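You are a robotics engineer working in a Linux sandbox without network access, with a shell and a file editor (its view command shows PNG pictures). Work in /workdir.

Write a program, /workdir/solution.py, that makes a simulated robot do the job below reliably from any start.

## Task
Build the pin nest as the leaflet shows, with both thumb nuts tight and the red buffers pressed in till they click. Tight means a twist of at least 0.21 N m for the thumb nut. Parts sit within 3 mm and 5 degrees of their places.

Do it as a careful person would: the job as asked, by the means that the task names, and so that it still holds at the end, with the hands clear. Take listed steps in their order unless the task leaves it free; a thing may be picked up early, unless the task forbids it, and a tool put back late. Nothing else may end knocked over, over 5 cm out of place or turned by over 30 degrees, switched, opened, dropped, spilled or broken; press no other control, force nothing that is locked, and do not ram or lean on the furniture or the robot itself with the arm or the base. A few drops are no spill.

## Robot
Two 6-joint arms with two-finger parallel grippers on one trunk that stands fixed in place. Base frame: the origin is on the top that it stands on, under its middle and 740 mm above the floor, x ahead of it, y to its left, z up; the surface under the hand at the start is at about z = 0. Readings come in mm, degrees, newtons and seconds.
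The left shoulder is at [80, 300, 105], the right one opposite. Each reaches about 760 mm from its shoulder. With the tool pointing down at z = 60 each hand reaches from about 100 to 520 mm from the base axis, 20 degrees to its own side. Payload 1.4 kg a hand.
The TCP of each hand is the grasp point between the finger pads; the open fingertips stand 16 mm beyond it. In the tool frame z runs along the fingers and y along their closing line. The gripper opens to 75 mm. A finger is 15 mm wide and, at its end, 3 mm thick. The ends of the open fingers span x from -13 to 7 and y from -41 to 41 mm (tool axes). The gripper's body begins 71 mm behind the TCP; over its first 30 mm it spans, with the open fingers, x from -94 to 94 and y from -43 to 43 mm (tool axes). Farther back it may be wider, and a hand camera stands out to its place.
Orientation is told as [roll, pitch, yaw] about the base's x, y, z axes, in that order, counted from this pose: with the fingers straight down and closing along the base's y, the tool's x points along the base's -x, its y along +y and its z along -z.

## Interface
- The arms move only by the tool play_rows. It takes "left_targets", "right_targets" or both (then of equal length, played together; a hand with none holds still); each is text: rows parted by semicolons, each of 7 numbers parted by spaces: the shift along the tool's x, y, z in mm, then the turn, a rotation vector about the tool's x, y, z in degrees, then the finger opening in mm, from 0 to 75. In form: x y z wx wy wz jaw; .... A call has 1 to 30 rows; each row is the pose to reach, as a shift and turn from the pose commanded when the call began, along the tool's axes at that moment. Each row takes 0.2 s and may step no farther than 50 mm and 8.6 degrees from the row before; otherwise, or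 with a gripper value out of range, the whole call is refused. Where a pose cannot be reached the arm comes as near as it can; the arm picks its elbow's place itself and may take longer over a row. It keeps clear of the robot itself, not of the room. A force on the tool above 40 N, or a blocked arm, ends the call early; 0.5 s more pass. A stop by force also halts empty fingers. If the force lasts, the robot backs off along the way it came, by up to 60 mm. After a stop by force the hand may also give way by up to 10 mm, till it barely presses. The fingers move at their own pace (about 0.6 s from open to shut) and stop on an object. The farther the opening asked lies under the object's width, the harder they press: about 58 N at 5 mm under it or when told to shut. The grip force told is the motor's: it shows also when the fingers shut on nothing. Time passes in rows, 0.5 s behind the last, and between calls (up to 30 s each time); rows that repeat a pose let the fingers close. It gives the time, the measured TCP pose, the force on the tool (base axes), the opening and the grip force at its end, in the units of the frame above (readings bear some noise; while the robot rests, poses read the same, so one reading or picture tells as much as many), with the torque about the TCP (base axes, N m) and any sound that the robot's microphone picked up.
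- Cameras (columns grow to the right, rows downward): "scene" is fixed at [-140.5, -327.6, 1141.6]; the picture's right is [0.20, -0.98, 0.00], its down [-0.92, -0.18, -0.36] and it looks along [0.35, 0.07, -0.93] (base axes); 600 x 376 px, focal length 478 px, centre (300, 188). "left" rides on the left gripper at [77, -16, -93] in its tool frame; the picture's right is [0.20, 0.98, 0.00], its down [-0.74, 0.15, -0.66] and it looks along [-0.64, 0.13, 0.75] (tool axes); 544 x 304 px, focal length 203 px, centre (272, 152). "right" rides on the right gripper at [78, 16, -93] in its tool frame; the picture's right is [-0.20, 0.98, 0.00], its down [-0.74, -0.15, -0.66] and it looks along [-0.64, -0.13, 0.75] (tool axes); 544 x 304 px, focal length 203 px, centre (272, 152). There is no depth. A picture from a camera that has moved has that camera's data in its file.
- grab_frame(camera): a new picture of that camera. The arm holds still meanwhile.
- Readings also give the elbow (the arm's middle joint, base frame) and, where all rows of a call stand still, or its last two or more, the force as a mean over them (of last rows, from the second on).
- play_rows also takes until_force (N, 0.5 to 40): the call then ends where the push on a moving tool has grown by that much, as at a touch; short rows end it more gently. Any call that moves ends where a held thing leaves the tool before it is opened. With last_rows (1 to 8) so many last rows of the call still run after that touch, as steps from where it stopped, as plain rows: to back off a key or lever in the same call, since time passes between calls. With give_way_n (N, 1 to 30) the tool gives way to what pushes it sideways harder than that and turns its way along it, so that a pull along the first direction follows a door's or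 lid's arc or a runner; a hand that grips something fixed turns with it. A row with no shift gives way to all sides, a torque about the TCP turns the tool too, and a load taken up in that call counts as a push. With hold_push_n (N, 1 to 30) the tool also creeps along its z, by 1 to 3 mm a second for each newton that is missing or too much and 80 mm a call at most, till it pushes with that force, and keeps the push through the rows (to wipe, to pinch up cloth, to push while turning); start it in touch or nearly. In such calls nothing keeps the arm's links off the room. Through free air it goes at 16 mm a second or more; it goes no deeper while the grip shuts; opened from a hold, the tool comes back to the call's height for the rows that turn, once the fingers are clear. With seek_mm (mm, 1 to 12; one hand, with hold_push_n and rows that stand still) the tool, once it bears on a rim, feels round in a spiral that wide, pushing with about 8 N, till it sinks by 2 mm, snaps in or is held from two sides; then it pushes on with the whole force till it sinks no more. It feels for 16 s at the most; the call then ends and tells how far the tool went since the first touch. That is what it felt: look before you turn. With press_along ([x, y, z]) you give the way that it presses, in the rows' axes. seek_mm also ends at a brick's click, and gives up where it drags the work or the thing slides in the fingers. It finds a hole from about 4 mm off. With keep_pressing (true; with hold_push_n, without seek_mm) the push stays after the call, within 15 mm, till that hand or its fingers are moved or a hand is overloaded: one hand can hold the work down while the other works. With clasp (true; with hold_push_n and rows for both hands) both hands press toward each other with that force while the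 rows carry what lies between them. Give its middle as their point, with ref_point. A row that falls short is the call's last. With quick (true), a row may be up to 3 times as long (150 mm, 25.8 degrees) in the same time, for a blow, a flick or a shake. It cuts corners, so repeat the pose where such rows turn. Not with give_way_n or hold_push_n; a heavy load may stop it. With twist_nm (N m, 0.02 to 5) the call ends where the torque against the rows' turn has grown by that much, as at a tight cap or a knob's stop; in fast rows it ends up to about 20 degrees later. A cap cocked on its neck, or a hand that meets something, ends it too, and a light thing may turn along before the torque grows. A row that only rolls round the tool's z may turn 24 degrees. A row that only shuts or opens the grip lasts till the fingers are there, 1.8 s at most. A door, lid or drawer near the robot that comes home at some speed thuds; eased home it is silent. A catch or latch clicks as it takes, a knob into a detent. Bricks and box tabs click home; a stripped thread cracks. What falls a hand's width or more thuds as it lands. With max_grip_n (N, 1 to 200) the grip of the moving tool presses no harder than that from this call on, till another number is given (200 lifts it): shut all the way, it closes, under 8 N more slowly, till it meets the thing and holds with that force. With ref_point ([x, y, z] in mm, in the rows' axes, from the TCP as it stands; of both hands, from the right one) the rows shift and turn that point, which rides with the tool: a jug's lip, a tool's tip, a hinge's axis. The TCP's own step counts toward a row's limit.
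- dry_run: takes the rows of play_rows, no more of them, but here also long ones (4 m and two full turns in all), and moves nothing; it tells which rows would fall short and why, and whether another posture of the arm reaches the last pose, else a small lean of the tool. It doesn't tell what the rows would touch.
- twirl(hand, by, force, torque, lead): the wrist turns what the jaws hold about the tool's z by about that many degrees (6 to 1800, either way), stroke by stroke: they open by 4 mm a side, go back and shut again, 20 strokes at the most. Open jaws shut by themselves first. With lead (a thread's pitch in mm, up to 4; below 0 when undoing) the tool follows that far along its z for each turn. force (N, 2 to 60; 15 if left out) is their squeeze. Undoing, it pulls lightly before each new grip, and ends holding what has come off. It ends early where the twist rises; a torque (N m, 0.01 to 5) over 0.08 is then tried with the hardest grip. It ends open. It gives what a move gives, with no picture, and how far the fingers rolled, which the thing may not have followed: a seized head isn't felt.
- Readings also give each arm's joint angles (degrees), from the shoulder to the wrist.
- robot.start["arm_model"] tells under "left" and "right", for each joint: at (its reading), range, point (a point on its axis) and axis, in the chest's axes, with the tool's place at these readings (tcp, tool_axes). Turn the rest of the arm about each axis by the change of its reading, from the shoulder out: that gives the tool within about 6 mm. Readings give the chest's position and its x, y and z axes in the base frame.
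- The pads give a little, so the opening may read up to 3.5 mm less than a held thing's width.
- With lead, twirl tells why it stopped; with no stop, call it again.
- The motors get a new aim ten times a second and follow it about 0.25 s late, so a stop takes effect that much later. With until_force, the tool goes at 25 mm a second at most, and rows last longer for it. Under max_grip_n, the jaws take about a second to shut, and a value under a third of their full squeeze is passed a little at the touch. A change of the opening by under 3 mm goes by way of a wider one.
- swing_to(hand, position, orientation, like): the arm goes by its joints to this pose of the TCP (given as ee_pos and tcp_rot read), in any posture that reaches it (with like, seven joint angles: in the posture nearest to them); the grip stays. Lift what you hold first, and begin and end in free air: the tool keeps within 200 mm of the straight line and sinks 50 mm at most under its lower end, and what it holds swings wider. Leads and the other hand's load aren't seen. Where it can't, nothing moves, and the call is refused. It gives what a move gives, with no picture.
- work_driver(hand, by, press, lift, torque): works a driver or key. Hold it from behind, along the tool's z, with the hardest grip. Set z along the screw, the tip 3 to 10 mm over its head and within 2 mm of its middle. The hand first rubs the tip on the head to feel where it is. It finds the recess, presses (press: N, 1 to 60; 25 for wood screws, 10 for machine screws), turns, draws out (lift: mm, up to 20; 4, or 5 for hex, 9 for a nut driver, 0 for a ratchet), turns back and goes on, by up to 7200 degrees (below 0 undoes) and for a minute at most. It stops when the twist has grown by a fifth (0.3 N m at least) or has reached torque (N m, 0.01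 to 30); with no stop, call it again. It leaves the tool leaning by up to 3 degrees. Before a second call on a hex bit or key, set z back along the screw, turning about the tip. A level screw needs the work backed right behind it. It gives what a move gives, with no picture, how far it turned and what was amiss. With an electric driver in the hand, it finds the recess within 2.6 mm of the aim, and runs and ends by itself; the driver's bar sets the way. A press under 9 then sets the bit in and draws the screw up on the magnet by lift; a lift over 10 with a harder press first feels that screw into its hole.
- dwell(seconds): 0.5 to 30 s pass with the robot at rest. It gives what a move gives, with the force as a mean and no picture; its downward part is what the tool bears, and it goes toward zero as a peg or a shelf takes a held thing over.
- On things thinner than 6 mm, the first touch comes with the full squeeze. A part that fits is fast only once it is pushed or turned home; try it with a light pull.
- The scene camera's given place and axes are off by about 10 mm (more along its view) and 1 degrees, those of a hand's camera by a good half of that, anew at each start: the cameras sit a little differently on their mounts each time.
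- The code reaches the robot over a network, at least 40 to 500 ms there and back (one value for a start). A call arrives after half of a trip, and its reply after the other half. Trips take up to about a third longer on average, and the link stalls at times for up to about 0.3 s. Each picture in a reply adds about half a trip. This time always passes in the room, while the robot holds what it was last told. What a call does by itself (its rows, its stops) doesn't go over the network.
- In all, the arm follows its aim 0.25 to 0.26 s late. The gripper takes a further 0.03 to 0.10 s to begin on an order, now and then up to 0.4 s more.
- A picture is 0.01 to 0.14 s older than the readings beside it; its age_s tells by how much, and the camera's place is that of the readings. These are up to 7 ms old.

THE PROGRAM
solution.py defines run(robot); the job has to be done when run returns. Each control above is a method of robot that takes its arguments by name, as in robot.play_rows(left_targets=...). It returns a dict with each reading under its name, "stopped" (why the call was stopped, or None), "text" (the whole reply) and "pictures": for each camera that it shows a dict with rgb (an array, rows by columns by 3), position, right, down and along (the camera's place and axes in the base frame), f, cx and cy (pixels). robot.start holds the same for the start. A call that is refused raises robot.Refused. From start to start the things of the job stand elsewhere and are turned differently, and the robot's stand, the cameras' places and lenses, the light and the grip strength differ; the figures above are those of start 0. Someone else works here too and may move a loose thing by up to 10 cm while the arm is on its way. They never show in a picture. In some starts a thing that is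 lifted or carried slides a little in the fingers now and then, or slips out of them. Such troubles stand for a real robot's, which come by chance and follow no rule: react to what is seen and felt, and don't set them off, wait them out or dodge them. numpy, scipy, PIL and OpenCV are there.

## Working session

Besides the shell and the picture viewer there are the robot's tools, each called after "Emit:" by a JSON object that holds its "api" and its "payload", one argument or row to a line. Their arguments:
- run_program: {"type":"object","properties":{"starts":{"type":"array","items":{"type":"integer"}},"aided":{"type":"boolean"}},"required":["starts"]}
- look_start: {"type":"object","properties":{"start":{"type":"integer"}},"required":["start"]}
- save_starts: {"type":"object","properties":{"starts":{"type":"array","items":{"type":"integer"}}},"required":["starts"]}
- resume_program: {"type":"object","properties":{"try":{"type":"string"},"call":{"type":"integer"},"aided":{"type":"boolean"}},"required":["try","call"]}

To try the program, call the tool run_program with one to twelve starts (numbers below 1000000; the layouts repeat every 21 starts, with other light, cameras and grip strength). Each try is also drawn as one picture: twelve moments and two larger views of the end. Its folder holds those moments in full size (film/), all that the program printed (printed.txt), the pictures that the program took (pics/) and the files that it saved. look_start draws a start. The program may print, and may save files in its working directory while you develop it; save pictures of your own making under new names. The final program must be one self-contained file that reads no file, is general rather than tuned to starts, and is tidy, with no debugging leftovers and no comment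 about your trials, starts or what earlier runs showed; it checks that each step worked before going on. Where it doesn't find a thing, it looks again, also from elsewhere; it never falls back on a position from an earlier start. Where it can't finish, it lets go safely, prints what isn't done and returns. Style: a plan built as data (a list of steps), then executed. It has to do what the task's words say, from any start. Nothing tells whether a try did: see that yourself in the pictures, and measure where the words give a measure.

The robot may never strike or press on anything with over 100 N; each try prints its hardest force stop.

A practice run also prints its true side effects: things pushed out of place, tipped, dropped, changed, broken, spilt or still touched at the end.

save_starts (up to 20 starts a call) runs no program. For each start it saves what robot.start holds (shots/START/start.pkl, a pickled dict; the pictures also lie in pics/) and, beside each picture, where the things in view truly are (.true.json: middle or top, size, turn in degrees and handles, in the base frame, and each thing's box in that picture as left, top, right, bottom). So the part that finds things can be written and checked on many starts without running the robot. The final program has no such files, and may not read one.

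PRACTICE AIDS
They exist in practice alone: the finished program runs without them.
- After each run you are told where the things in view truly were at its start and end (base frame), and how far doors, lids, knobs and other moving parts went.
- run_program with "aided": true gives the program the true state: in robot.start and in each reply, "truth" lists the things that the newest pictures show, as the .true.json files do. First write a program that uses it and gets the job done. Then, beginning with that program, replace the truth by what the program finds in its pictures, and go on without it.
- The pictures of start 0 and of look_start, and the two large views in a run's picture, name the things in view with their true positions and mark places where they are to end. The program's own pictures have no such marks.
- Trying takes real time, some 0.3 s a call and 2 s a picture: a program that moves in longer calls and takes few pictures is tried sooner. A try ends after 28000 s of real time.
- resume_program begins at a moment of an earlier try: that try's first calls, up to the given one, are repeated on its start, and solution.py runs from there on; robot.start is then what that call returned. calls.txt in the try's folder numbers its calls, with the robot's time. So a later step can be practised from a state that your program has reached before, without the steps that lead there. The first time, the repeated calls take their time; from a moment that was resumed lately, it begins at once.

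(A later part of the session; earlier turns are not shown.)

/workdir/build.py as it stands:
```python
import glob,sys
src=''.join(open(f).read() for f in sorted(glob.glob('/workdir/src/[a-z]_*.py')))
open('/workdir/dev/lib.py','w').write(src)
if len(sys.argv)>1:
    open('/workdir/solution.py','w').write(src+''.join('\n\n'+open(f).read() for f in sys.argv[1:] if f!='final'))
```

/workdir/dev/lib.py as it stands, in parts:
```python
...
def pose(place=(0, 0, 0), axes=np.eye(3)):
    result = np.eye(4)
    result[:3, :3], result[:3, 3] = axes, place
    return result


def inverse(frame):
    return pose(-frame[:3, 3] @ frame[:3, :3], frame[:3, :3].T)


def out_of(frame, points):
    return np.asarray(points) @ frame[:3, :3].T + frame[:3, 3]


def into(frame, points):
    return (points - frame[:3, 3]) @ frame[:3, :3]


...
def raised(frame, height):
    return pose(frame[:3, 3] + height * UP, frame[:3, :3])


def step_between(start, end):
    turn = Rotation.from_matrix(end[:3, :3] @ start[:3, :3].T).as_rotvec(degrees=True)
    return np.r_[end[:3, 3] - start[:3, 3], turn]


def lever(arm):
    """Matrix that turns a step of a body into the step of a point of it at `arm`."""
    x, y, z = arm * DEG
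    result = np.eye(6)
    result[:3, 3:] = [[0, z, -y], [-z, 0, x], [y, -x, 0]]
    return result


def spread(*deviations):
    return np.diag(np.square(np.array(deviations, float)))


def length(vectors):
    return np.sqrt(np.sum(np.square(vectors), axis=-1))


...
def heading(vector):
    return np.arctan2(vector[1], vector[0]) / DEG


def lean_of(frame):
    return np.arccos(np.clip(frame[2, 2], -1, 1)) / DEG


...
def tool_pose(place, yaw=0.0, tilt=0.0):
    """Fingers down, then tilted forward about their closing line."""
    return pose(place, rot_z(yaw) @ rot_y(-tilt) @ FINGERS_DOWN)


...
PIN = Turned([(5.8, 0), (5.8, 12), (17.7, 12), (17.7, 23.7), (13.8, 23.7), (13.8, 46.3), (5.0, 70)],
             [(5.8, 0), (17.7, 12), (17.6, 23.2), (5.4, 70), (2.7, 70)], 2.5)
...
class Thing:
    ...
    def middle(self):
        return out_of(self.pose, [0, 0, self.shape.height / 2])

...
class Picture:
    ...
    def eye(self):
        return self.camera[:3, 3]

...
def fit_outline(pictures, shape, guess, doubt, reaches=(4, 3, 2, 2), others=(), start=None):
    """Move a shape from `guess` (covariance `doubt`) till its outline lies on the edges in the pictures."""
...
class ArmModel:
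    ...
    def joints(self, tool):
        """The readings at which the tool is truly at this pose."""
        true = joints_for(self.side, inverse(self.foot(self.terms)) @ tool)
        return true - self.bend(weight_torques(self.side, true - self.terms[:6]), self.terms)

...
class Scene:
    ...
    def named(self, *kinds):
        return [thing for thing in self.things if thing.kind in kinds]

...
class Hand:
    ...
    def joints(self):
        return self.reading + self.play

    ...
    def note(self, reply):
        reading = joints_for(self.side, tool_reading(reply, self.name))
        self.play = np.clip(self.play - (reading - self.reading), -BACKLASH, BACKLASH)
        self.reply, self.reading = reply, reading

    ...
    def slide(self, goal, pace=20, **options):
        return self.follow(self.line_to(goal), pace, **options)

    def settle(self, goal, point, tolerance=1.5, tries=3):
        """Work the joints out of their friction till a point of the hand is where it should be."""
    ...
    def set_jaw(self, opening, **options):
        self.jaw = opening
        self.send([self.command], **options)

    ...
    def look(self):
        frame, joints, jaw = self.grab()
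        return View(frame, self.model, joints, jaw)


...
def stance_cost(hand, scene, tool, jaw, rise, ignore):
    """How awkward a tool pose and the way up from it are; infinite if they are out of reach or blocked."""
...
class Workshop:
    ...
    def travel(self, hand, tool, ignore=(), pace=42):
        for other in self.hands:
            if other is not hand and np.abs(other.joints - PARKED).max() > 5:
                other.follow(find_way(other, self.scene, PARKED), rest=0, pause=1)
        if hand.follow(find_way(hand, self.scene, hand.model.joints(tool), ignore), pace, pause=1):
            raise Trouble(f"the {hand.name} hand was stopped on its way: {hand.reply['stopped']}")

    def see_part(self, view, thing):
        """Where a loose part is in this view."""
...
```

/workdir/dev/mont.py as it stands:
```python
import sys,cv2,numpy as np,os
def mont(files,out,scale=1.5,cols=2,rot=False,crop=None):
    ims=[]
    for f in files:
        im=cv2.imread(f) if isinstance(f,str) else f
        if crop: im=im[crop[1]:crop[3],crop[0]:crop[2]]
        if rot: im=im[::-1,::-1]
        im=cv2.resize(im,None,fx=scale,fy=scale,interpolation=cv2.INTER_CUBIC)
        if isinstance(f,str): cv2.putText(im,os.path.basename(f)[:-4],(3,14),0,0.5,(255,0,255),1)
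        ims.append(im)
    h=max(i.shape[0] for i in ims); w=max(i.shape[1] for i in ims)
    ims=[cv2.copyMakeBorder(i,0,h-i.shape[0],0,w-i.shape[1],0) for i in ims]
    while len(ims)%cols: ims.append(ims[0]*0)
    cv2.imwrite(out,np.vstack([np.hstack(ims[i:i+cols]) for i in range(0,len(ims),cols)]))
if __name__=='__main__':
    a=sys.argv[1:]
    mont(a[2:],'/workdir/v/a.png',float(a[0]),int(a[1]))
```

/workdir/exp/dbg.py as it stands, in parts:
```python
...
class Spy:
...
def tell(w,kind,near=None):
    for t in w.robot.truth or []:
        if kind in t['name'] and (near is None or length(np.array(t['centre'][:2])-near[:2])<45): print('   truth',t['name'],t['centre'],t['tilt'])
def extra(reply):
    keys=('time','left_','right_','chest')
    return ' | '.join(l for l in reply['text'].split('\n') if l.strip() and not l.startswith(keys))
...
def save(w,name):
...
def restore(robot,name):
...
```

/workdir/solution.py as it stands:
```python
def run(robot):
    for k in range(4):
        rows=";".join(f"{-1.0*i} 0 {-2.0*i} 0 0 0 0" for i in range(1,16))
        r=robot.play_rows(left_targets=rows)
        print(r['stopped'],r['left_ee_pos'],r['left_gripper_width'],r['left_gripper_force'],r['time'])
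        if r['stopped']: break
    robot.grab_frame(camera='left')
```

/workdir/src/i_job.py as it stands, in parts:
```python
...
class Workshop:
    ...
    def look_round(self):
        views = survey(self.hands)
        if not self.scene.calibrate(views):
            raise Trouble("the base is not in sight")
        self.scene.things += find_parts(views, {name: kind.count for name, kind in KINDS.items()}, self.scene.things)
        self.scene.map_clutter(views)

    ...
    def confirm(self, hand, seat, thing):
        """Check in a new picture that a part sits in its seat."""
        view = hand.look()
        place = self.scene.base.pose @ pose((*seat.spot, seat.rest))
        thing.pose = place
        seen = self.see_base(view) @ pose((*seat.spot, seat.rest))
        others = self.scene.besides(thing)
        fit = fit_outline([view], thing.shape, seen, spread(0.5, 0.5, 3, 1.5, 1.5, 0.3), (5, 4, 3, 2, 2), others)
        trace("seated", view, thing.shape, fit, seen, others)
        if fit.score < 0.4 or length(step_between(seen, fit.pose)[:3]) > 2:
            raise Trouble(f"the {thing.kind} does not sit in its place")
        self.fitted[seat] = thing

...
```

Emit:
{"api": "resume_program", "payload": {
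  "try": "015_start5",
  "call": 58,
  "aided": true
}}

```text
start 5: the program ran to its end; ended at 135 s after 3 calls; force stops 0; side effects: none; picture: runs/016_start5/film.png
truly, at the start (base frame, mm): brass datum pin middle [295.0, 349.0, 35.0], turned 60.0 degrees; steel nest pin middle [271.0, 97.0, 35.0], turned 6.0 degrees; steel nest pin middle [376.0, 134.0, 35.0], turned 162.0 degrees; steel nest pin middle [396.0, 5.0, 35.0], turned -62.0 degrees; steel nest pin middle [92.0, 177.0, 35.0], turned -139.0 degrees; steel nest pin middle [380.0, -140.0, 35.0], turned -80.0 degrees; steel nest pin middle [126.0, -33.0, 35.0], turned -6.0 degrees; keeper plate middle [347.0, -304.0, 20.0], turned -87.0 degrees; spacer sleeve middle [141.0, 72.0, 6.0], turned 20.0 degrees; spacer sleeve middle [190.0, -191.0, 6.0], turned 25.0 degrees; thumb nut middle [185.0, -253.0, 8.0], turned -165.0 degrees; push-in buffer middle [157.0, -142.0, 15.0], turned -164.0 degrees; thumb nut middle [133.0, -193.0, 8.0], turned 149.0 degrees; push-in buffer middle [92.0, -83.0, 15.0], turned 138.0 degrees; plate rest middle [347.0, -304.0, 8.0], turned -87.0 degrees; red light module middle [300.0, 415.0, 15.0], turned -90.0 degrees
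truly, at the end (base frame, mm): brass datum pin middle [351.0, 369.0, 16.0], turned 116.0 degrees; steel nest pin middle [271.0, 97.0, 35.0], turned 6.0 degrees; steel nest pin middle [376.0, 134.0, 35.0], turned 162.0 degrees; steel nest pin middle [396.0, 5.0, 35.0], turned -62.0 degrees; steel nest pin middle [92.0, 177.0, 35.0], turned -139.0 degrees; steel nest pin middle [380.0, -140.0, 35.0], turned -80.0 degrees; steel nest pin middle [126.0, -33.0, 35.0], turned -6.0 degrees; keeper plate middle [347.0, -304.0, 20.0], turned -87.0 degrees; spacer sleeve middle [141.0, 72.0, 6.0], turned 20.0 degrees; spacer sleeve middle [190.0, -191.0, 6.0], turned 25.0 degrees; thumb nut middle [185.0, -253.0, 8.0], turned -165.0 degrees; push-in buffer middle [157.0, -142.0, 15.0], turned -164.0 degrees; thumb nut middle [133.0, -193.0, 8.0], turned 149.0 degrees; push-in buffer middle [92.0, -83.0, 15.0], turned 138.0 degrees; red light module middle [300.0, 415.0, 15.0], turned -90.0 degrees; white light module middle [250.0, 415.0, 15.0], turned -90.0 degrees
None [296.2, 354.2, 67.6] 26.9 49.7 131.3
stopped in row 11 (left hand): the held thing left the tool; the commanded pose is now the measured one [305.0, 356.5, 95.4] 0.0 36.1 134.3
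```

```bash
cd /workdir && python3 - <<'EOF'
import re
s=open('src/i_job.py').read()
s=s.replace("length(step_between(seen, fit.pose)[:3]) > 2:","length(step_between(raised(seen, 1), fit.pose)[:3]) > 2.8:")
open('src/i_job.py','w').write(s)
EOF
cat > exp/e7.py <<'EOF'
def run(robot):
    w=Workshop(Spy(robot));w.look_round();save(w,'s0.pkl')
    for t in w.scene.things[5:]: print(t.kind,t.middle.round(),round(lean_of(t.pose)),round(heading(t.pose[:3,2])),end='; ')
EOF
python3 build.py exp/dbg.py exp/e7.py
```

```text
(no output)
```

Emit:
{"api": "run_program", "payload": {
  "starts": [1,2],
  "aided": true
}}

```text
start 1: the program ran to its end; ended at 84 s after 52 calls; force stops 0; side effects: none; picture: runs/017_start1/film.png
truly, at the start (base frame, mm): brass datum pin middle [438.0, 91.0, 35.0], turned 149.0 degrees; steel nest pin middle [118.0, 458.0, 16.0], turned 77.0 degrees; steel nest pin middle [386.0, 397.0, 35.0], turned 125.0 degrees; steel nest pin middle [283.0, 511.0, 16.0], turned 134.0 degrees; steel nest pin middle [513.0, 461.0, 35.0], turned -92.0 degrees; steel nest pin middle [419.0, 221.0, 35.0], turned -15.0 degrees; steel nest pin middle [422.0, 161.0, 35.0], turned -87.0 degrees; keeper plate middle [400.0, -147.0, 20.0], turned -83.0 degrees; spacer sleeve middle [200.0, 93.0, 6.0], turned -18.0 degrees; spacer sleeve middle [231.0, -85.0, 6.0], turned -160.0 degrees; thumb nut middle [228.0, -347.0, 8.0], turned -68.0 degrees; push-in buffer middle [86.0, -96.0, 15.0], turned 108.0 degrees; thumb nut middle [196.0, 149.0, 8.0], turned 92.0 degrees; push-in buffer middle [464.0, 30.0, 15.0], turned -109.0 degrees; plate rest middle [400.0, -147.0, 8.0], turned -83.0 degrees; buffer holder middle [245.0,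 -235.0, 8.0], turned -90.0 degrees
truly, at the end (base frame, mm): brass datum pin middle [438.0, 91.0, 35.0], turned 149.0 degrees; steel nest pin middle [386.0, 397.0, 35.0], turned 125.0 degrees; steel nest pin middle [283.0, 511.0, 16.0], turned 134.0 degrees; steel nest pin middle [513.0, 461.0, 35.0], turned -92.0 degrees; steel nest pin middle [419.0, 221.0, 35.0], turned -15.0 degrees; steel nest pin middle [422.0, 161.0, 35.0], turned -87.0 degrees; keeper plate middle [400.0, -147.0, 20.0], turned -83.0 degrees; spacer sleeve middle [200.0, 93.0, 6.0], turned -18.0 degrees; spacer sleeve middle [231.0, -85.0, 6.0], turned -160.0 degrees; thumb nut middle [228.0, -347.0, 8.0], turned -68.0 degrees; push-in buffer middle [86.0, -96.0, 15.0], turned 108.0 degrees; thumb nut middle [196.0, 149.0, 8.0], turned 92.0 degrees; push-in buffer middle [464.0, 30.0, 15.0], turned -109.0 degrees; pin holder middle [243.0, 369.0, 9.0], turned -101.0 degrees; buffer holder middle [245.0, -235.0, 8.0], turned -90.0 degrees; white light module middle [300.0, 565.0, 15.0], turned -90.0 degrees
saved s0.pkl at call 52
base [308. 100.   9.] 0 -169; keeper [ 398. -147.   20.] 0 51; holder [241. 369.   9.] 0 23; stud [308.   5.  33.] 0 -174; stud [308. 195.  33.] 0 -174; plate rest [ 398. -147.    7.] 0 46; brass pin [435.  91.  35.] 0 -169; steel pin [384. 397.  35.] 0 -15; steel pin [420. 161.  35.] 0 -82; steel pin [416. 222.  35.] 0 -76; steel pin [511. 460.  36.] 0 -52; sleeve [229. -86.   6.] 0 177; sleeve [198.  94.   7.] 0 -141; nut [ 225. -348.    9.] 0 135; nut [194. 150.   8.] 0 148; buffer [ 83. -96.  14.] 0 63; buffer [462.  30.  14.] 0 -159; steel pin [283. 512.  15.] 99 83; steel pin [116. 459.  15.] 99 168;

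start 2: the program ran to its end; ended at 103 s after 52 calls; force stops 0; side effects: none; picture: runs/017_start2/film.png
truly, at the start (base frame, mm): brass datum pin middle [444.0, -132.0, 35.0], turned 47.0 degrees; steel nest pin middle [145.0, 180.0, 16.0], turned 134.0 degrees; steel nest pin middle [443.0, 94.0, 35.0], turned -74.0 degrees; steel nest pin middle [438.0, -49.0, 35.0], turned 144.0 degrees; steel nest pin middle [86.0, -10.0, 35.0], turned 179.0 degrees; steel nest pin middle [354.0, 299.0, 35.0], turned 9.0 degrees; keeper plate middle [408.0, -377.0, 20.0], turned -85.0 degrees; spacer sleeve middle [161.0, -158.0, 6.0], turned 106.0 degrees; spacer sleeve middle [256.0, -365.0, 6.0], turned -92.0 degrees; thumb nut middle [144.0, -228.0, 8.0], turned -80.0 degrees; thumb nut middle [165.0, -34.0, 8.0], turned 15.0 degrees; push-in buffer middle [210.0, -214.0, 15.0], turned -126.0 degrees; red light module middle [350.0, 365.0, 15.0], turned -90.0 degrees; plate rest middle [408.0, -377.0, 8.0], turned -85.0 degrees; white light module middle [300.0, 365.0, 15.0], turned -90.0 degrees; white light module middle [350.0, 415.0, 15.0], turned -90.0 degrees
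truly, at the end (base frame, mm): brass datum pin middle [444.0, -132.0, 35.0], turned 47.0 degrees; steel nest pin middle [145.0, 180.0, 16.0], turned 134.0 degrees; steel nest pin middle [443.0, 94.0, 35.0], turned -74.0 degrees; steel nest pin middle [438.0, -49.0, 35.0], turned 144.0 degrees; steel nest pin middle [86.0, -10.0, 35.0], turned 179.0 degrees; steel nest pin middle [354.0, 299.0, 35.0], turned 9.0 degrees; steel nest pin middle [145.0, 248.0, 35.0], turned -169.0 degrees; keeper plate middle [408.0, -377.0, 20.0], turned -85.0 degrees; spacer sleeve middle [161.0, -158.0, 6.0], turned 106.0 degrees; spacer sleeve middle [256.0, -365.0, 6.0], turned -92.0 degrees; thumb nut middle [144.0, -228.0, 8.0], turned -80.0 degrees; push-in buffer middle [197.0, -515.0, 15.0], turned -126.0 degrees; thumb nut middle [165.0, -34.0, 8.0], turned 15.0 degrees; push-in buffer middle [210.0, -214.0, 15.0], turned -126.0 degrees; white light module middle [300.0, 365.0, 15.0], turned -90.0 degrees; red light module middle [250.0, 365.0, 15.0], turned -90.0 degrees
saved s0.pkl at call 52
base [ 307. -100.    9.] 0 150; keeper [ 406. -377.   20.] 0 -5; holder [286. 168.   9.] 0 28; stud [ 308. -195.   33.] 0 153; stud [307.  -5.  33.] 0 153; plate rest [ 406. -377.    7.] 0 -4; brass pin [ 441. -131.   36.] 0 -170; steel pin [ 84. -10.  37.] 0 9; steel pin [434. -48.  36.] 0 133; steel pin [440.  94.  34.] 0 -10; steel pin [142. 248.  35.] 0 35; steel pin [351. 299.  35.] 0 -51; sleeve [ 159. -158.    7.] 0 -103; sleeve [ 253. -366.    5.] 0 -53; nut [ 142. -229.    9.] 0 -139; nut [162. -34.   9.] 0 -174; buffer [ 195. -517.   15.] 0 0; buffer [ 208. -214.   14.] 0 159; steel pin [142. 179.  15.] 100 -173;
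```

```bash
cd /workdir && python3 dev/mont.py 1 2 shots/1/pics/000_scene.png shots/2/pics/000_scene.png shots/0/pics/000_scene.png shots/12/pics/000_scene.png 2>&1 | tail -2; ls shots/1 shots/1/pics; cat dev/u.py dev/l1.py | head -70
```

```text
shots/1:
pics
start.pkl

shots/1/pics:
000_left.json
000_left.png
000_left.true.json
000_right.json
000_right.png
000_right.true.json
000_scene.json
000_scene.png
000_scene.true.json
from lib import *
import lib,pickle,time,sys,json,glob
from mont import mont
np.set_printoptions(precision=2,suppress=True,linewidth=190)
def load(run):
    st,log=pickle.load(open(f'/workdir/runs/{run}/log.pkl','rb'));return st,log,[e for e in log if e['kind']=='pic']
COLS=((0,0,255),(0,255,0),(255,0,255),(255,255,0),(0,255,255),(255,128,0))
def draw(p,uvs,k=3,mask=False,r=1):
    im=p.rgb[...,::-1]
    if mask: im=np.where(p.free[...,None]>0,im,im//2+np.uint8([0,60,0]))
    im=cv2.resize(np.ascontiguousarray(im),None,fx=k,fy=k,interpolation=cv2.INTER_CUBIC)
    for j,uv in enumerate(uvs):
      for u in uv:
        if np.abs(u).max()<2000: cv2.circle(im,tuple(np.round((u+.5)*k-.5).astype(int).tolist()),r,COLS[j%len(COLS)],-1)
    return im
def crop(p,things,half=45,size=300,others=(),dots=True,at=None):
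    c=p.project(things[0].middle if at is None else at);d=into(p.camera,things[0].middle)[2];k=size/(2*half*p.focal/d)
    M=np.array([[k,0,size/2-k*c[0]],[0,k,size/2-k*c[1]]]);im=cv2.warpAffine(np.ascontiguousarray(p.rgb[...,::-1]),M,(size,size),flags=cv2.INTER_CUBIC)
    for j,t in enumerate(things if dots else []):
        for u in p.outline(t.shape,t.pose,others)[1]: cv2.circle(im,tuple(np.round(M@[*u,1]).astype(int).tolist()),1,COLS[(j+1)%6],-1)
    return im
def show(ims,cols=2,scale=1): mont(ims,'/workdir/v/a.png',scale,cols)
def views_of(run):
    st,log,pics=load(run);models={};views=[]
    for h,side in SIDES.items():
        f=st['pictures'][h];m=models[h]=ArmModel(side,inverse(tool_reading(st,h))@camera_reading(f))
        L=[e for e in pics if e['side']==h];op=[e['pic'] for e in L if e['r'][h+'_gripper_width']>74]
        ok=m.fit_mount(op if len(op)>5 else [f],75)
        for e in L:
            q=joints_for(side,camera_reading(e['pic'])@inverse(m.told_mount));lag=joints_for(side,e['cmd'])-q
            v=View(e['pic'],m,q-BACKLASH*np.tanh(lag/.2),e['r'][h+'_gripper_width']);v.truth=e['truth'];views.append(v)
    return models,views
def truth_of(views):
    o={}
    for v in views:
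        for t in v.truth or []: o[(t['name'],*np.round(t['centre'][:2]))]=t
    return list(o.values())
NAMES={'nest base':('base','BASE'),'keeper plate':('keeper','KEEPER'),'pin holder':('holder','HOLDER'),'steel nest pin':('steel pin','PIN'),'brass datum pin':('brass pin','PIN'),'spacer sleeve':('sleeve','SLEEVE'),'thumb nut':('nut','NUT'),'push-in buffer':('buffer','BUFFER')}
from u import *
def layout(n):
    o={}
    for f in glob.glob(f'/workdir/shots/{n}/pics/*.true.json'):
        for t in json.load(open(f))['things']: o[(t['name'],*t['centre'][:2])]=t
    return list(o.values())
if __name__=='__main__':
  for n in range(21):
    L=layout(n);s=''
    for name,tag in (('nest base','B'),('keeper plate','K'),('pin holder','H'),('brass datum pin','b'),('steel nest pin','p'),('spacer sleeve','s'),('thumb nut','n'),('push-in buffer','r')):
        s+=' '+tag+':'+''.join('(%d,%d%s)'%(*t['centre'][:2],(' y%d'%t['yaw'] if tag in 'K' else '')+(' L' if t['tilt']>20 else '')+(' z%d'%t['centre'][2] if tag in 'bp' and t['centre'][2] not in (35,16) else '')) for t in L if t['name']==name)
    print(n,s)
```

View /workdir/runs/017_start1/film.png

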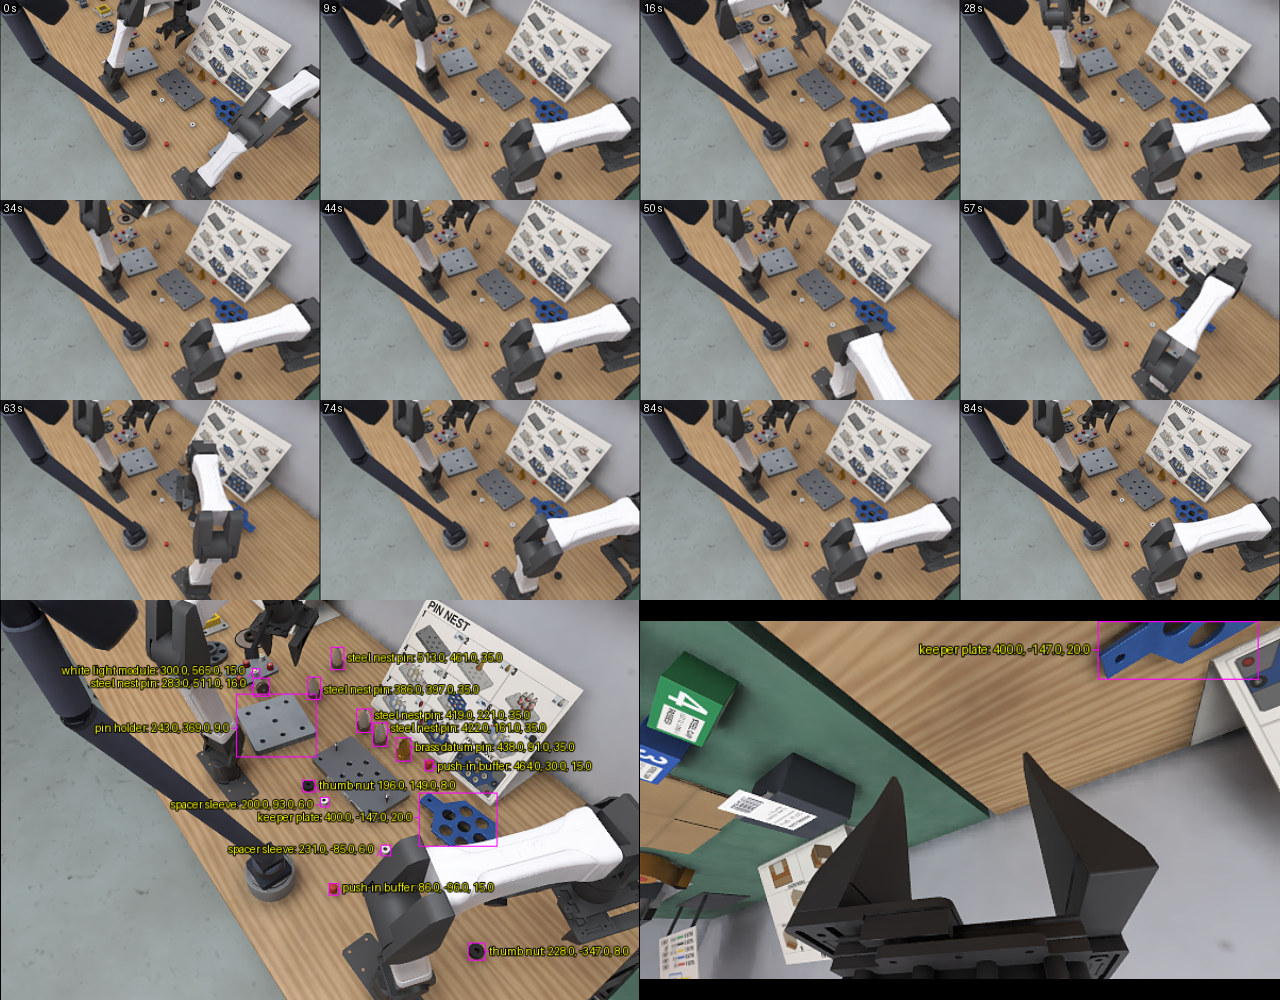

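```bash
cd /workdir && cat > exp/e8.py <<'EOF'
def over(w,hand,thing,h,d,x,way=1):
    yaw=heading(thing.pose[:3,2])+(0 if way>0 else 180)
    return tool_pose(out_of(thing.pose,[0,0,h]),yaw)@pose((-x,0,-d))
def run(robot):
    w=restore(robot,'017_start1/s0.pkl');hand=w.hands[0]
    thing=[t for t in w.scene.named('steel pin') if lean_of(t.pose)>20][1]
    tool=over(w,hand,thing,46,8,0)
    print(hand.model.joints(tool),stance_cost(hand,w.scene,tool,44,50,[thing]))
    hand.jaw=46
    w.travel(hand,raised(tool,45))
    fit=w.see_part(hand.look(),thing);thing.pose=fit.pose;tell(w,'pin',thing.place);print(thing.middle,lean_of(thing.pose))
    save(w,'a.pkl')
    tool=over(w,hand,thing,46,8,0)
    hand.slide(raised(tool,5));hand.settle(tool,[0,0,8],1.2)
    hand.set_jaw(0,max_grip_n=5);print(hand.opening,hand.reply['left_gripper_force'])
    hand.look()
    for k in range(4):
        print(hand.slide(raised(hand.tool,16),4),hand.opening,hand.reply['left_gripper_force'],extra(hand.reply))
        hand.look();tell(w,'pin',thing.place);print(out_of(hand.tool,[0,0,8]))
EOF
python3 build.py exp/dbg.py exp/e8.py
```

```text
(no output)
```

Emit:
{"api": "resume_program", "payload": {
  "try": "017_start1",
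  "call": 52,
  "aided": true
}}

```text
start 1: the program ran to its end; ended at 104 s after 14 calls; force stops 0; side effects: nest pin is still touched; picture: runs/018_start1/film.png
truly, at the start (base frame, mm): brass datum pin middle [438.0, 91.0, 35.0], turned 149.0 degrees; steel nest pin middle [118.0, 458.0, 16.0], turned 77.0 degrees; steel nest pin middle [386.0, 397.0, 35.0], turned 125.0 degrees; steel nest pin middle [283.0, 511.0, 16.0], turned 134.0 degrees; steel nest pin middle [513.0, 461.0, 35.0], turned -92.0 degrees; steel nest pin middle [419.0, 221.0, 35.0], turned -15.0 degrees; steel nest pin middle [422.0, 161.0, 35.0], turned -87.0 degrees; keeper plate middle [400.0, -147.0, 20.0], turned -83.0 degrees; spacer sleeve middle [200.0, 93.0, 6.0], turned -18.0 degrees; spacer sleeve middle [231.0, -85.0, 6.0], turned -160.0 degrees; thumb nut middle [228.0, -347.0, 8.0], turned -68.0 degrees; push-in buffer middle [86.0, -96.0, 15.0], turned 108.0 degrees; thumb nut middle [196.0, 149.0, 8.0], turned 92.0 degrees; push-in buffer middle [464.0, 30.0, 15.0], turned -109.0 degrees; plate rest middle [400.0, -147.0, 8.0], turned -83.0 degrees; buffer holder middle [245.0, -235.0, 8.0], turned -90.0 degrees
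truly, at the end (base frame, mm): brass datum pin middle [438.0, 91.0, 35.0], turned 149.0 degrees; steel nest pin middle [117.0, 442.0, 62.0], turned 83.0 degrees; steel nest pin middle [386.0, 397.0, 35.0], turned 125.0 degrees; steel nest pin middle [283.0, 511.0, 16.0], turned 134.0 degrees; steel nest pin middle [513.0, 461.0, 35.0], turned -92.0 degrees; steel nest pin middle [419.0, 221.0, 35.0], turned -15.0 degrees; steel nest pin middle [422.0, 161.0, 35.0], turned -87.0 degrees; keeper plate middle [400.0, -147.0, 20.0], turned -83.0 degrees; spacer sleeve middle [200.0, 93.0, 6.0], turned -18.0 degrees; spacer sleeve middle [231.0, -85.0, 6.0], turned -160.0 degrees; thumb nut middle [228.0, -347.0, 8.0], turned -68.0 degrees; push-in buffer middle [86.0, -96.0, 15.0], turned 108.0 degrees; thumb nut middle [196.0, 149.0, 8.0], turned 92.0 degrees; push-in buffer middle [464.0, 30.0, 15.0], turned -109.0 degrees; pin holder middle [243.0, 369.0, 9.0], turned -101.0 degrees; white light module middle [300.0, 565.0, 15.0], turned -90.0 degrees
[-89.25 -20.1  144.58  54.06  91.65  76.99] 9.716765304085756
   #1 part score 0.65 seen 1.00 moved [ 2.57 -0.54  0.63  0.05  0.35  0.5 ]
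   truth steel nest pin [118.0, 458.0, 16.0] 99
[118.81 458.63  15.63] 98.99919393234839
saved a.pkl at call 54
   settle [ 1.99  1.94 -3.23] [ 0.33 -0.03  0.83 -1.52 -0.31  0.58]
   settle [0.07 0.84 0.85] [-0.03 -0.11 -0.13  0.01 -0.05 -0.13]
27.1 4.8
None 27.1 4.1 left joints allow a turn about the tool's z of: [220.0, -30.0]
   truth steel nest pin [117.0, 453.0, 27.0] 90
[113.14 455.54  26.37]
None 26.9 4.2 left joints allow a turn about the tool's z of: [220.0, -30.0]
   truth steel nest pin [118.0, 449.0, 38.0] 80
[113.67 451.52  39.98]
None 26.9 3.7 left joints allow a turn about the tool's z of: [220.0, -30.0]
   truth steel nest pin [117.0, 445.0, 50.0] 73
[113.72 447.72  53.58]
None 27.1 4.5 left joints allow a turn about the tool's z of: [220.0, -30.0]
   truth steel nest pin [117.0, 442.0, 62.0] 68
[113.68 444.27  67.16]
```

```bash
cd /workdir && ls runs/018_start1/pics | head -20; python3 dev/mont.py 1.2 2 runs/018_start1/pics/*_left.png
```

```text
068_left.json
068_left.png
073_left.json
073_left.png
075_left.json
075_left.png
077_left.json
077_left.png
080_left.json
080_left.png
082_left.json
082_left.png
```

View /workdir/v/a.png

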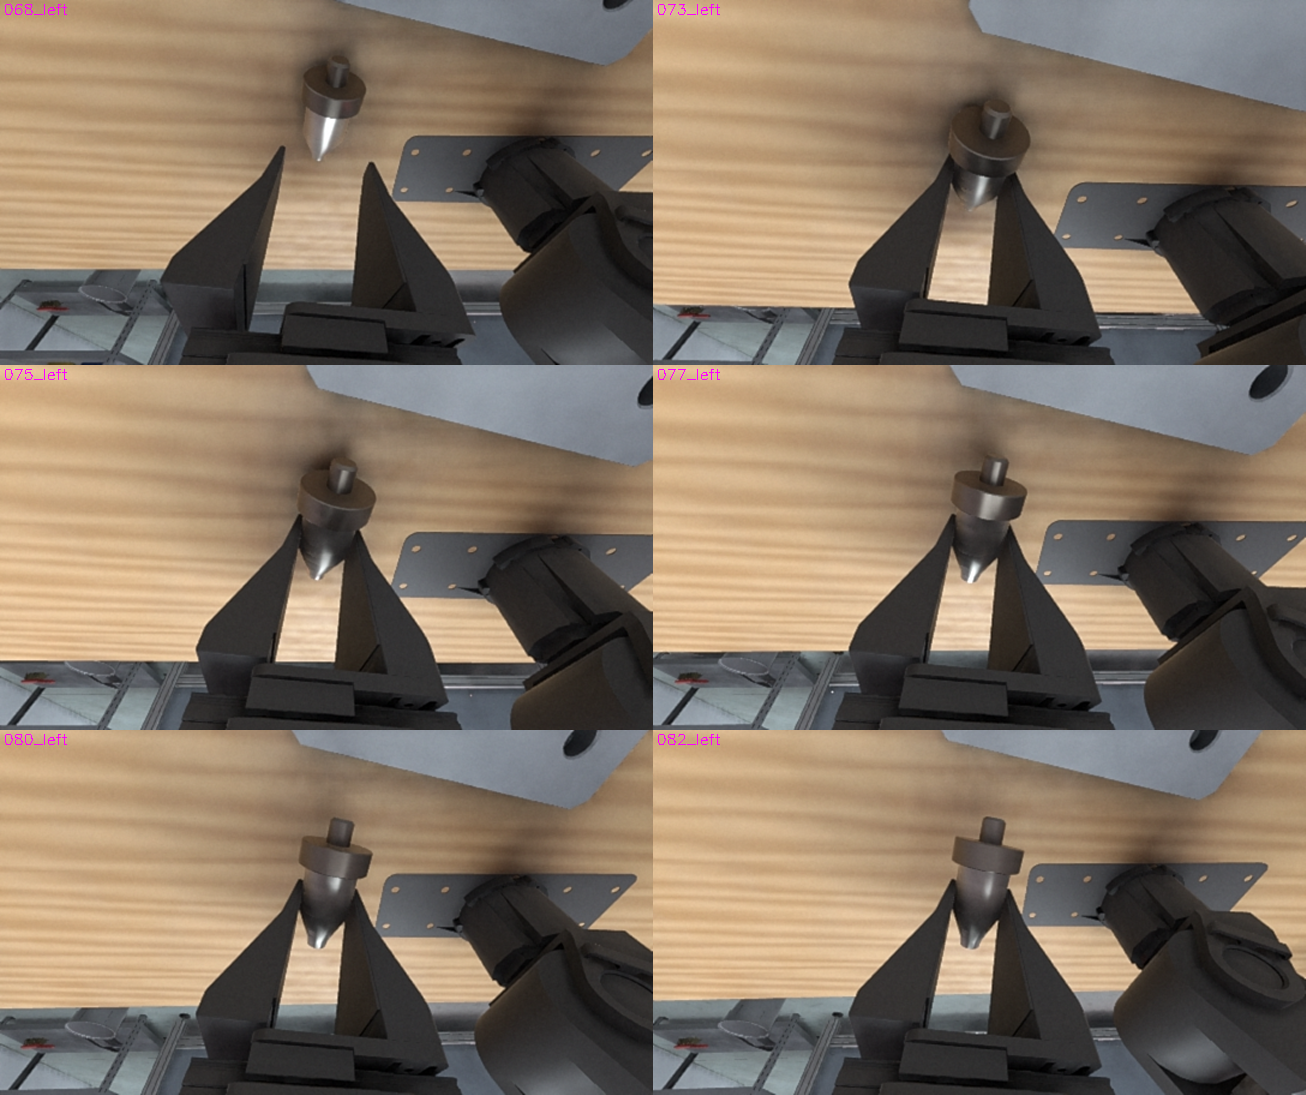

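```bash
cd /workdir && cat > exp/e8.py <<'EOF'
def over(w,hand,thing,h,d,x,way=1):
    yaw=heading(thing.pose[:3,2])+(0 if way>0 else 180)
    return tool_pose(out_of(thing.pose,[0,0,h]),yaw)@pose((-x,0,-d))
def swung(w,hand,thing,d):
    view=hand.look();tool=hand.tool;best=None
    for tilt in range(-10,101,10):
        guess=tool@inverse(tool_pose((0,0,46),0,tilt)@pose((0,0,-d)))
        to_part = lever(guess[:3, 3] - out_of(tool, [0, 0, d]));axes = np.kron(np.eye(2), tool[:3, :3])
        doubt = to_part @ (axes @ spread(3, 0.7, 3, 1.5, 6, 2) @ axes.T) @ to_part.T
        fit=fit_outline([view],PIN,guess,doubt,(8,6,4,3,2,2))
        if best is None or fit.score>best.score: best=fit
    p=into(best.pose,out_of(tool,[0,0,d]))
    t=[t for t in w.robot.truth if 'pin' in t['name'] and length(np.array(t['centre'][:2])-tool[:2,3])<50]
    print('t',hand.reply['time'],'score %.2f lean %.1f'%(best.score,lean_of(best.pose)),'pad in pin',np.hypot(*p[:2]).round(1),p[2].round(1),'middle in tool',into(tool,out_of(best.pose,[0,0,35])),'mid',out_of(best.pose,[0,0,35]),[(x['centre'],x['tilt']) for x in t],hand.reply['left_gripper_force'])
def run(robot):
    w=restore(robot,'018_start1/a.pkl');hand=w.hands[0]
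    thing=[t for t in w.scene.named('steel pin') if lean_of(t.pose)>20][1]
    H,D,F=49,6,4
    tool=over(w,hand,thing,H,D,0)
    hand.slide(raised(tool,5));hand.settle(tool,[0,0,D],1.2)
    hand.set_jaw(0,max_grip_n=F);print(hand.opening,hand.reply['left_gripper_force'])
    swung(w,hand,thing,D)
    for k in range(2):
        print(hand.slide(raised(hand.tool,22),5),hand.opening)
        swung(w,hand,thing,D)
    for k in range(4):
        hand.note(w.robot.dwell(seconds=3));swung(w,hand,thing,D)
EOF
python3 build.py exp/dbg.py exp/e8.py
```

```text
(no output)
```

Emit:
{"api": "resume_program", "payload": {
  "try": "018_start1",
  "call": 54,
  "aided": true
}}

```text
start 1: the program ran to its end; ended at 118 s after 18 calls; force stops 0; side effects: nest pin is still touched; picture: runs/019_start1/film.png
truly, at the start (base frame, mm): brass datum pin middle [438.0, 91.0, 35.0], turned 149.0 degrees; steel nest pin middle [118.0, 458.0, 16.0], turned 77.0 degrees; steel nest pin middle [386.0, 397.0, 35.0], turned 125.0 degrees; steel nest pin middle [283.0, 511.0, 16.0], turned 134.0 degrees; steel nest pin middle [513.0, 461.0, 35.0], turned -92.0 degrees; steel nest pin middle [419.0, 221.0, 35.0], turned -15.0 degrees; steel nest pin middle [422.0, 161.0, 35.0], turned -87.0 degrees; keeper plate middle [400.0, -147.0, 20.0], turned -83.0 degrees; spacer sleeve middle [200.0, 93.0, 6.0], turned -18.0 degrees; spacer sleeve middle [231.0, -85.0, 6.0], turned -160.0 degrees; thumb nut middle [228.0, -347.0, 8.0], turned -68.0 degrees; push-in buffer middle [86.0, -96.0, 15.0], turned 108.0 degrees; thumb nut middle [196.0, 149.0, 8.0], turned 92.0 degrees; push-in buffer middle [464.0, 30.0, 15.0], turned -109.0 degrees; plate rest middle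 [400.0, -147.0, 8.0], turned -83.0 degrees; buffer holder middle [245.0, -235.0, 8.0], turned -90.0 degrees
truly, at the end (base frame, mm): brass datum pin middle [438.0, 91.0, 35.0], turned 149.0 degrees; steel nest pin middle [114.0, 450.0, 41.0], turned 88.0 degrees; steel nest pin middle [386.0, 397.0, 35.0], turned 125.0 degrees; steel nest pin middle [283.0, 511.0, 16.0], turned 134.0 degrees; steel nest pin middle [513.0, 461.0, 35.0], turned -92.0 degrees; steel nest pin middle [419.0, 221.0, 35.0], turned -15.0 degrees; steel nest pin middle [422.0, 161.0, 35.0], turned -87.0 degrees; keeper plate middle [400.0, -147.0, 20.0], turned -83.0 degrees; spacer sleeve middle [200.0, 93.0, 6.0], turned -18.0 degrees; spacer sleeve middle [231.0, -85.0, 6.0], turned -160.0 degrees; thumb nut middle [228.0, -347.0, 8.0], turned -68.0 degrees; push-in buffer middle [86.0, -96.0, 15.0], turned 108.0 degrees; thumb nut middle [196.0, 149.0, 8.0], turned 92.0 degrees; push-in buffer middle [464.0, 30.0, 15.0], turned -109.0 degrees; pin holder middle [243.0, 369.0, 9.0], turned -101.0 degrees; white light module middle [300.0, 565.0, 15.0], turned -90.0 degrees
   settle [ 1.42  1.73 -3.45] [ 0.15  0.12  0.8  -1.51 -0.31  0.3 ]
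   settle [0.02 1.93 1.64] [ 0.15 -0.68 -0.03 -0.13  0.14  0.3 ]
   settle [-0.3  -0.67 -1.97] [ 0.02  0.84 -0.04 -0.03  0.14  0.3 ]
27.2 4.7
t 97.5 score 0.64 lean 98.0 pad in pin 2.4 45.8 middle in tool [10.35 -0.09  2.16] mid [118.15 458.1   16.56] [([118.0, 457.0, 16.0], 99)] 4.7
None 26.9
t 100.0 score 0.74 lean 56.6 pad in pin 1.1 46.3 middle in tool [ 8.94  0.51 13.06] mid [117.62 453.72  26.09] [([117.0, 453.0, 27.0], 57)] 4.5
None 27.1
t 102.5 score 0.77 lean 40.5 pad in pin 0.4 47.8 middle in tool [ 8.35  0.39 15.68] mid [117.07 449.39  42.31] [([115.0, 448.0, 42.0], 41)] 5.0
t 106.2 score 0.73 lean 32.0 pad in pin 0.5 48.3 middle in tool [ 6.9   0.4  17.42] mid [115.65 450.16  41.23] [([114.0, 449.0, 41.0], 31)] 4.4
t 110.2 score 0.68 lean 29.4 pad in pin 0.7 48.6 middle in tool [ 6.3   0.44 18.12] mid [114.96 450.61  40.78] [([113.0, 450.0, 40.0], 27)] 4.5
t 114.0 score 0.71 lean 28.5 pad in pin 0.7 48.7 middle in tool [ 6.24  0.47 18.21] mid [115.11 450.97  41.03] [([114.0, 450.0, 41.0], 27)] 4.1
t 117.8 score 0.71 lean 28.3 pad in pin 0.7 48.8 middle in tool [ 6.17  0.46 18.35] mid [115.33 451.48  41.2 ] [([114.0, 450.0, 41.0], 27)] 4.3
```

```bash
cd /workdir && python3 - <<'EOF'
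s=open('exp/e8.py').read()
s=s[:s.index('def run')].replace("range(-10,101,10)","range(-100,101,10)")+'''def run(robot):
    w=restore(robot,'017_start1/s0.pkl');hand=w.hands[0]
    thing=[t for t in w.scene.named('steel pin') if lean_of(t.pose)>20][1]
    H,D,F,X,WAY=46,7,4,-7,-1
    tool=over(w,hand,thing,H,D,X,WAY);hand.jaw=46
    w.travel(hand,raised(tool,45))
    thing.pose=w.see_part(hand.look(),thing).pose
    tool=over(w,hand,thing,H,D,X,WAY)
    hand.slide(raised(tool,5));hand.settle(tool,[0,0,D],2)
    thing.pose=w.see_part(hand.look(),thing).pose
    tool=over(w,hand,thing,H,D,X,WAY);save(w,'a.pkl')
    hand.settle(tool,[0,0,D],1.2)
    hand.set_jaw(0,max_grip_n=200);print(hand.opening,hand.reply['left_gripper_force'])
    swung(w,hand,thing,D)
    print(hand.slide(raised(hand.tool,50),15),hand.opening)
    swung(w,hand,thing,D)
    hand.set_jaw(0,max_grip_n=F);print(hand.opening,hand.reply['left_gripper_force'],extra(hand.reply))
    swung(w,hand,thing,D)
    for k in range(3):
        hand.note(w.robot.dwell(seconds=2));swung(w,hand,thing,D)
    hand.set_jaw(0,max_grip_n=200);print(hand.opening,hand.reply['left_gripper_force'],extra(hand.reply))
    swung(w,hand,thing,D)
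'''
open('exp/e8.py','w').write(s)
EOF
python3 build.py exp/dbg.py exp/e8.py
```

```text
(no output)
```

Emit:
{"api": "resume_program", "payload": {
  "try": "017_start1",
  "call": 52,
  "aided": true
}}

```text
start 1: the program ran to its end; ended at 111 s after 23 calls; force stops 0; side effects: nest pin is still touched; picture: runs/020_start1/film.png
truly, at the start (base frame, mm): brass datum pin middle [438.0, 91.0, 35.0], turned 149.0 degrees; steel nest pin middle [118.0, 458.0, 16.0], turned 77.0 degrees; steel nest pin middle [386.0, 397.0, 35.0], turned 125.0 degrees; steel nest pin middle [283.0, 511.0, 16.0], turned 134.0 degrees; steel nest pin middle [513.0, 461.0, 35.0], turned -92.0 degrees; steel nest pin middle [419.0, 221.0, 35.0], turned -15.0 degrees; steel nest pin middle [422.0, 161.0, 35.0], turned -87.0 degrees; keeper plate middle [400.0, -147.0, 20.0], turned -83.0 degrees; spacer sleeve middle [200.0, 93.0, 6.0], turned -18.0 degrees; spacer sleeve middle [231.0, -85.0, 6.0], turned -160.0 degrees; thumb nut middle [228.0, -347.0, 8.0], turned -68.0 degrees; push-in buffer middle [86.0, -96.0, 15.0], turned 108.0 degrees; thumb nut middle [196.0, 149.0, 8.0], turned 92.0 degrees; push-in buffer middle [464.0, 30.0, 15.0], turned -109.0 degrees; plate rest middle [400.0, -147.0, 8.0], turned -83.0 degrees; buffer holder middle [245.0, -235.0, 8.0], turned -90.0 degrees
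truly, at the end (base frame, mm): brass datum pin middle [438.0, 91.0, 35.0], turned 149.0 degrees; steel nest pin middle [112.0, 458.0, 51.0], turned 89.0 degrees; steel nest pin middle [386.0, 397.0, 35.0], turned 125.0 degrees; steel nest pin middle [283.0, 511.0, 16.0], turned 134.0 degrees; steel nest pin middle [513.0, 461.0, 35.0], turned -92.0 degrees; steel nest pin middle [419.0, 221.0, 35.0], turned -15.0 degrees; steel nest pin middle [422.0, 161.0, 35.0], turned -87.0 degrees; keeper plate middle [400.0, -147.0, 20.0], turned -83.0 degrees; spacer sleeve middle [200.0, 93.0, 6.0], turned -18.0 degrees; spacer sleeve middle [231.0, -85.0, 6.0], turned -160.0 degrees; thumb nut middle [228.0, -347.0, 8.0], turned -68.0 degrees; push-in buffer middle [86.0, -96.0, 15.0], turned 108.0 degrees; thumb nut middle [196.0, 149.0, 8.0], turned 92.0 degrees; push-in buffer middle [464.0, 30.0, 15.0], turned -109.0 degrees; pin holder middle [243.0, 369.0, 9.0], turned -101.0 degrees; red light module middle [250.0, 565.0, 15.0], turned -90.0 degrees
   #1 part score 0.70 seen 1.00 moved [-0.25  1.02 -0.4   0.14  1.02  1.28]
   settle [ 0.54  1.3  -3.39] [-0.17  0.16  0.67 -1.41 -0.07  0.42]
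   settle [0.9  1.74 1.7 ] [-0.09 -0.33 -0.25  0.07 -0.11 -0.45]
   settle [-0.37 -0.84 -1.06] [-0.09  0.46 -0.02  0.1  -0.11 -0.12]
   #2 part score 0.73 seen 1.00 moved [-0.96  0.37  1.21 -0.01 -0.06 -0.02]
saved a.pkl at call 58
   settle [-1.41 -0.69 -0.06] [-0.37  0.25 -0.13  0.4  -0.06 -0.37]
   settle [1.2  1.52 0.83] [-0.04 -0.14 -0.17 -0.22 -0.14  0.28]
   settle [-0.4  -1.56 -1.41] [-0.04  0.4   0.09  0.05 -0.14  0.28]
26.7 57.0
t 97.5 score 0.55 lean 75.4 pad in pin 4.4 48.0 middle in tool [-13.67   0.34   5.98] mid [110.61 461.82  15.27] [([118.0, 458.0, 16.0], 99)] 57.0
None 26.7
t 99.9 score 0.58 lean 75.0 pad in pin 4.2 48.9 middle in tool [-14.49   0.47   6.5 ] mid [110.24 460.07  61.99] [([117.0, 457.0, 63.0], 99)] 57.2
26.9 7.8 left joints allow a turn about the tool's z of: [40.0, -220.0]
t 100.9 score 0.75 lean 49.4 pad in pin 2.3 49.8 middle in tool [-12.77  -0.25  14.74] mid [108.41 459.45  53.97] [([114.0, 457.0, 53.0], 52)] 7.8
t 103.7 score 0.69 lean 29.1 pad in pin 2.9 45.1 middle in tool [-7.45 -0.32 14.44] mid [103.44 460.51  54.54] [([112.0, 457.0, 50.0], 33)] 7.3
t 106.5 score 0.66 lean 28.1 pad in pin 3.0 46.6 middle in tool [-8.16  0.45 15.72] mid [104.44 461.62  53.34] [([112.0, 458.0, 50.0], 33)] 7.5
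t 109.5 score 0.67 lean 28.4 pad in pin 2.9 45.6 middle in tool [-7.69  0.11 14.92] mid [103.9  461.63  54.39] [([112.0, 458.0, 51.0], 32)] 7.3
26.6 54.9 left joints allow a turn about the tool's z of: [40.0, -220.0]
t 111.0 score 0.69 lean 27.9 pad in pin 2.7 45.3 middle in tool [-7.19 -0.25 14.86] mid [103.38 461.41  54.69] [([112.0, 458.0, 51.0], 33)] 54.9
```

```bash
cd /workdir && python3 - <<'EOF'
import cv2,glob,numpy as np
fs=sorted(glob.glob('runs/020_start1/pics/*_left.png'))
ims=[cv2.resize(cv2.imread(f)[60:240,180:360],None,fx=2.4,fy=2.4,interpolation=cv2.INTER_CUBIC) for f in (fs[0],fs[1],fs[2],fs[3],fs[4],fs[-1])]
cv2.imwrite('v/a.png',np.vstack([np.hstack(ims[:3]),np.hstack(ims[3:])]))
EOF
```

```text
(no output)
```

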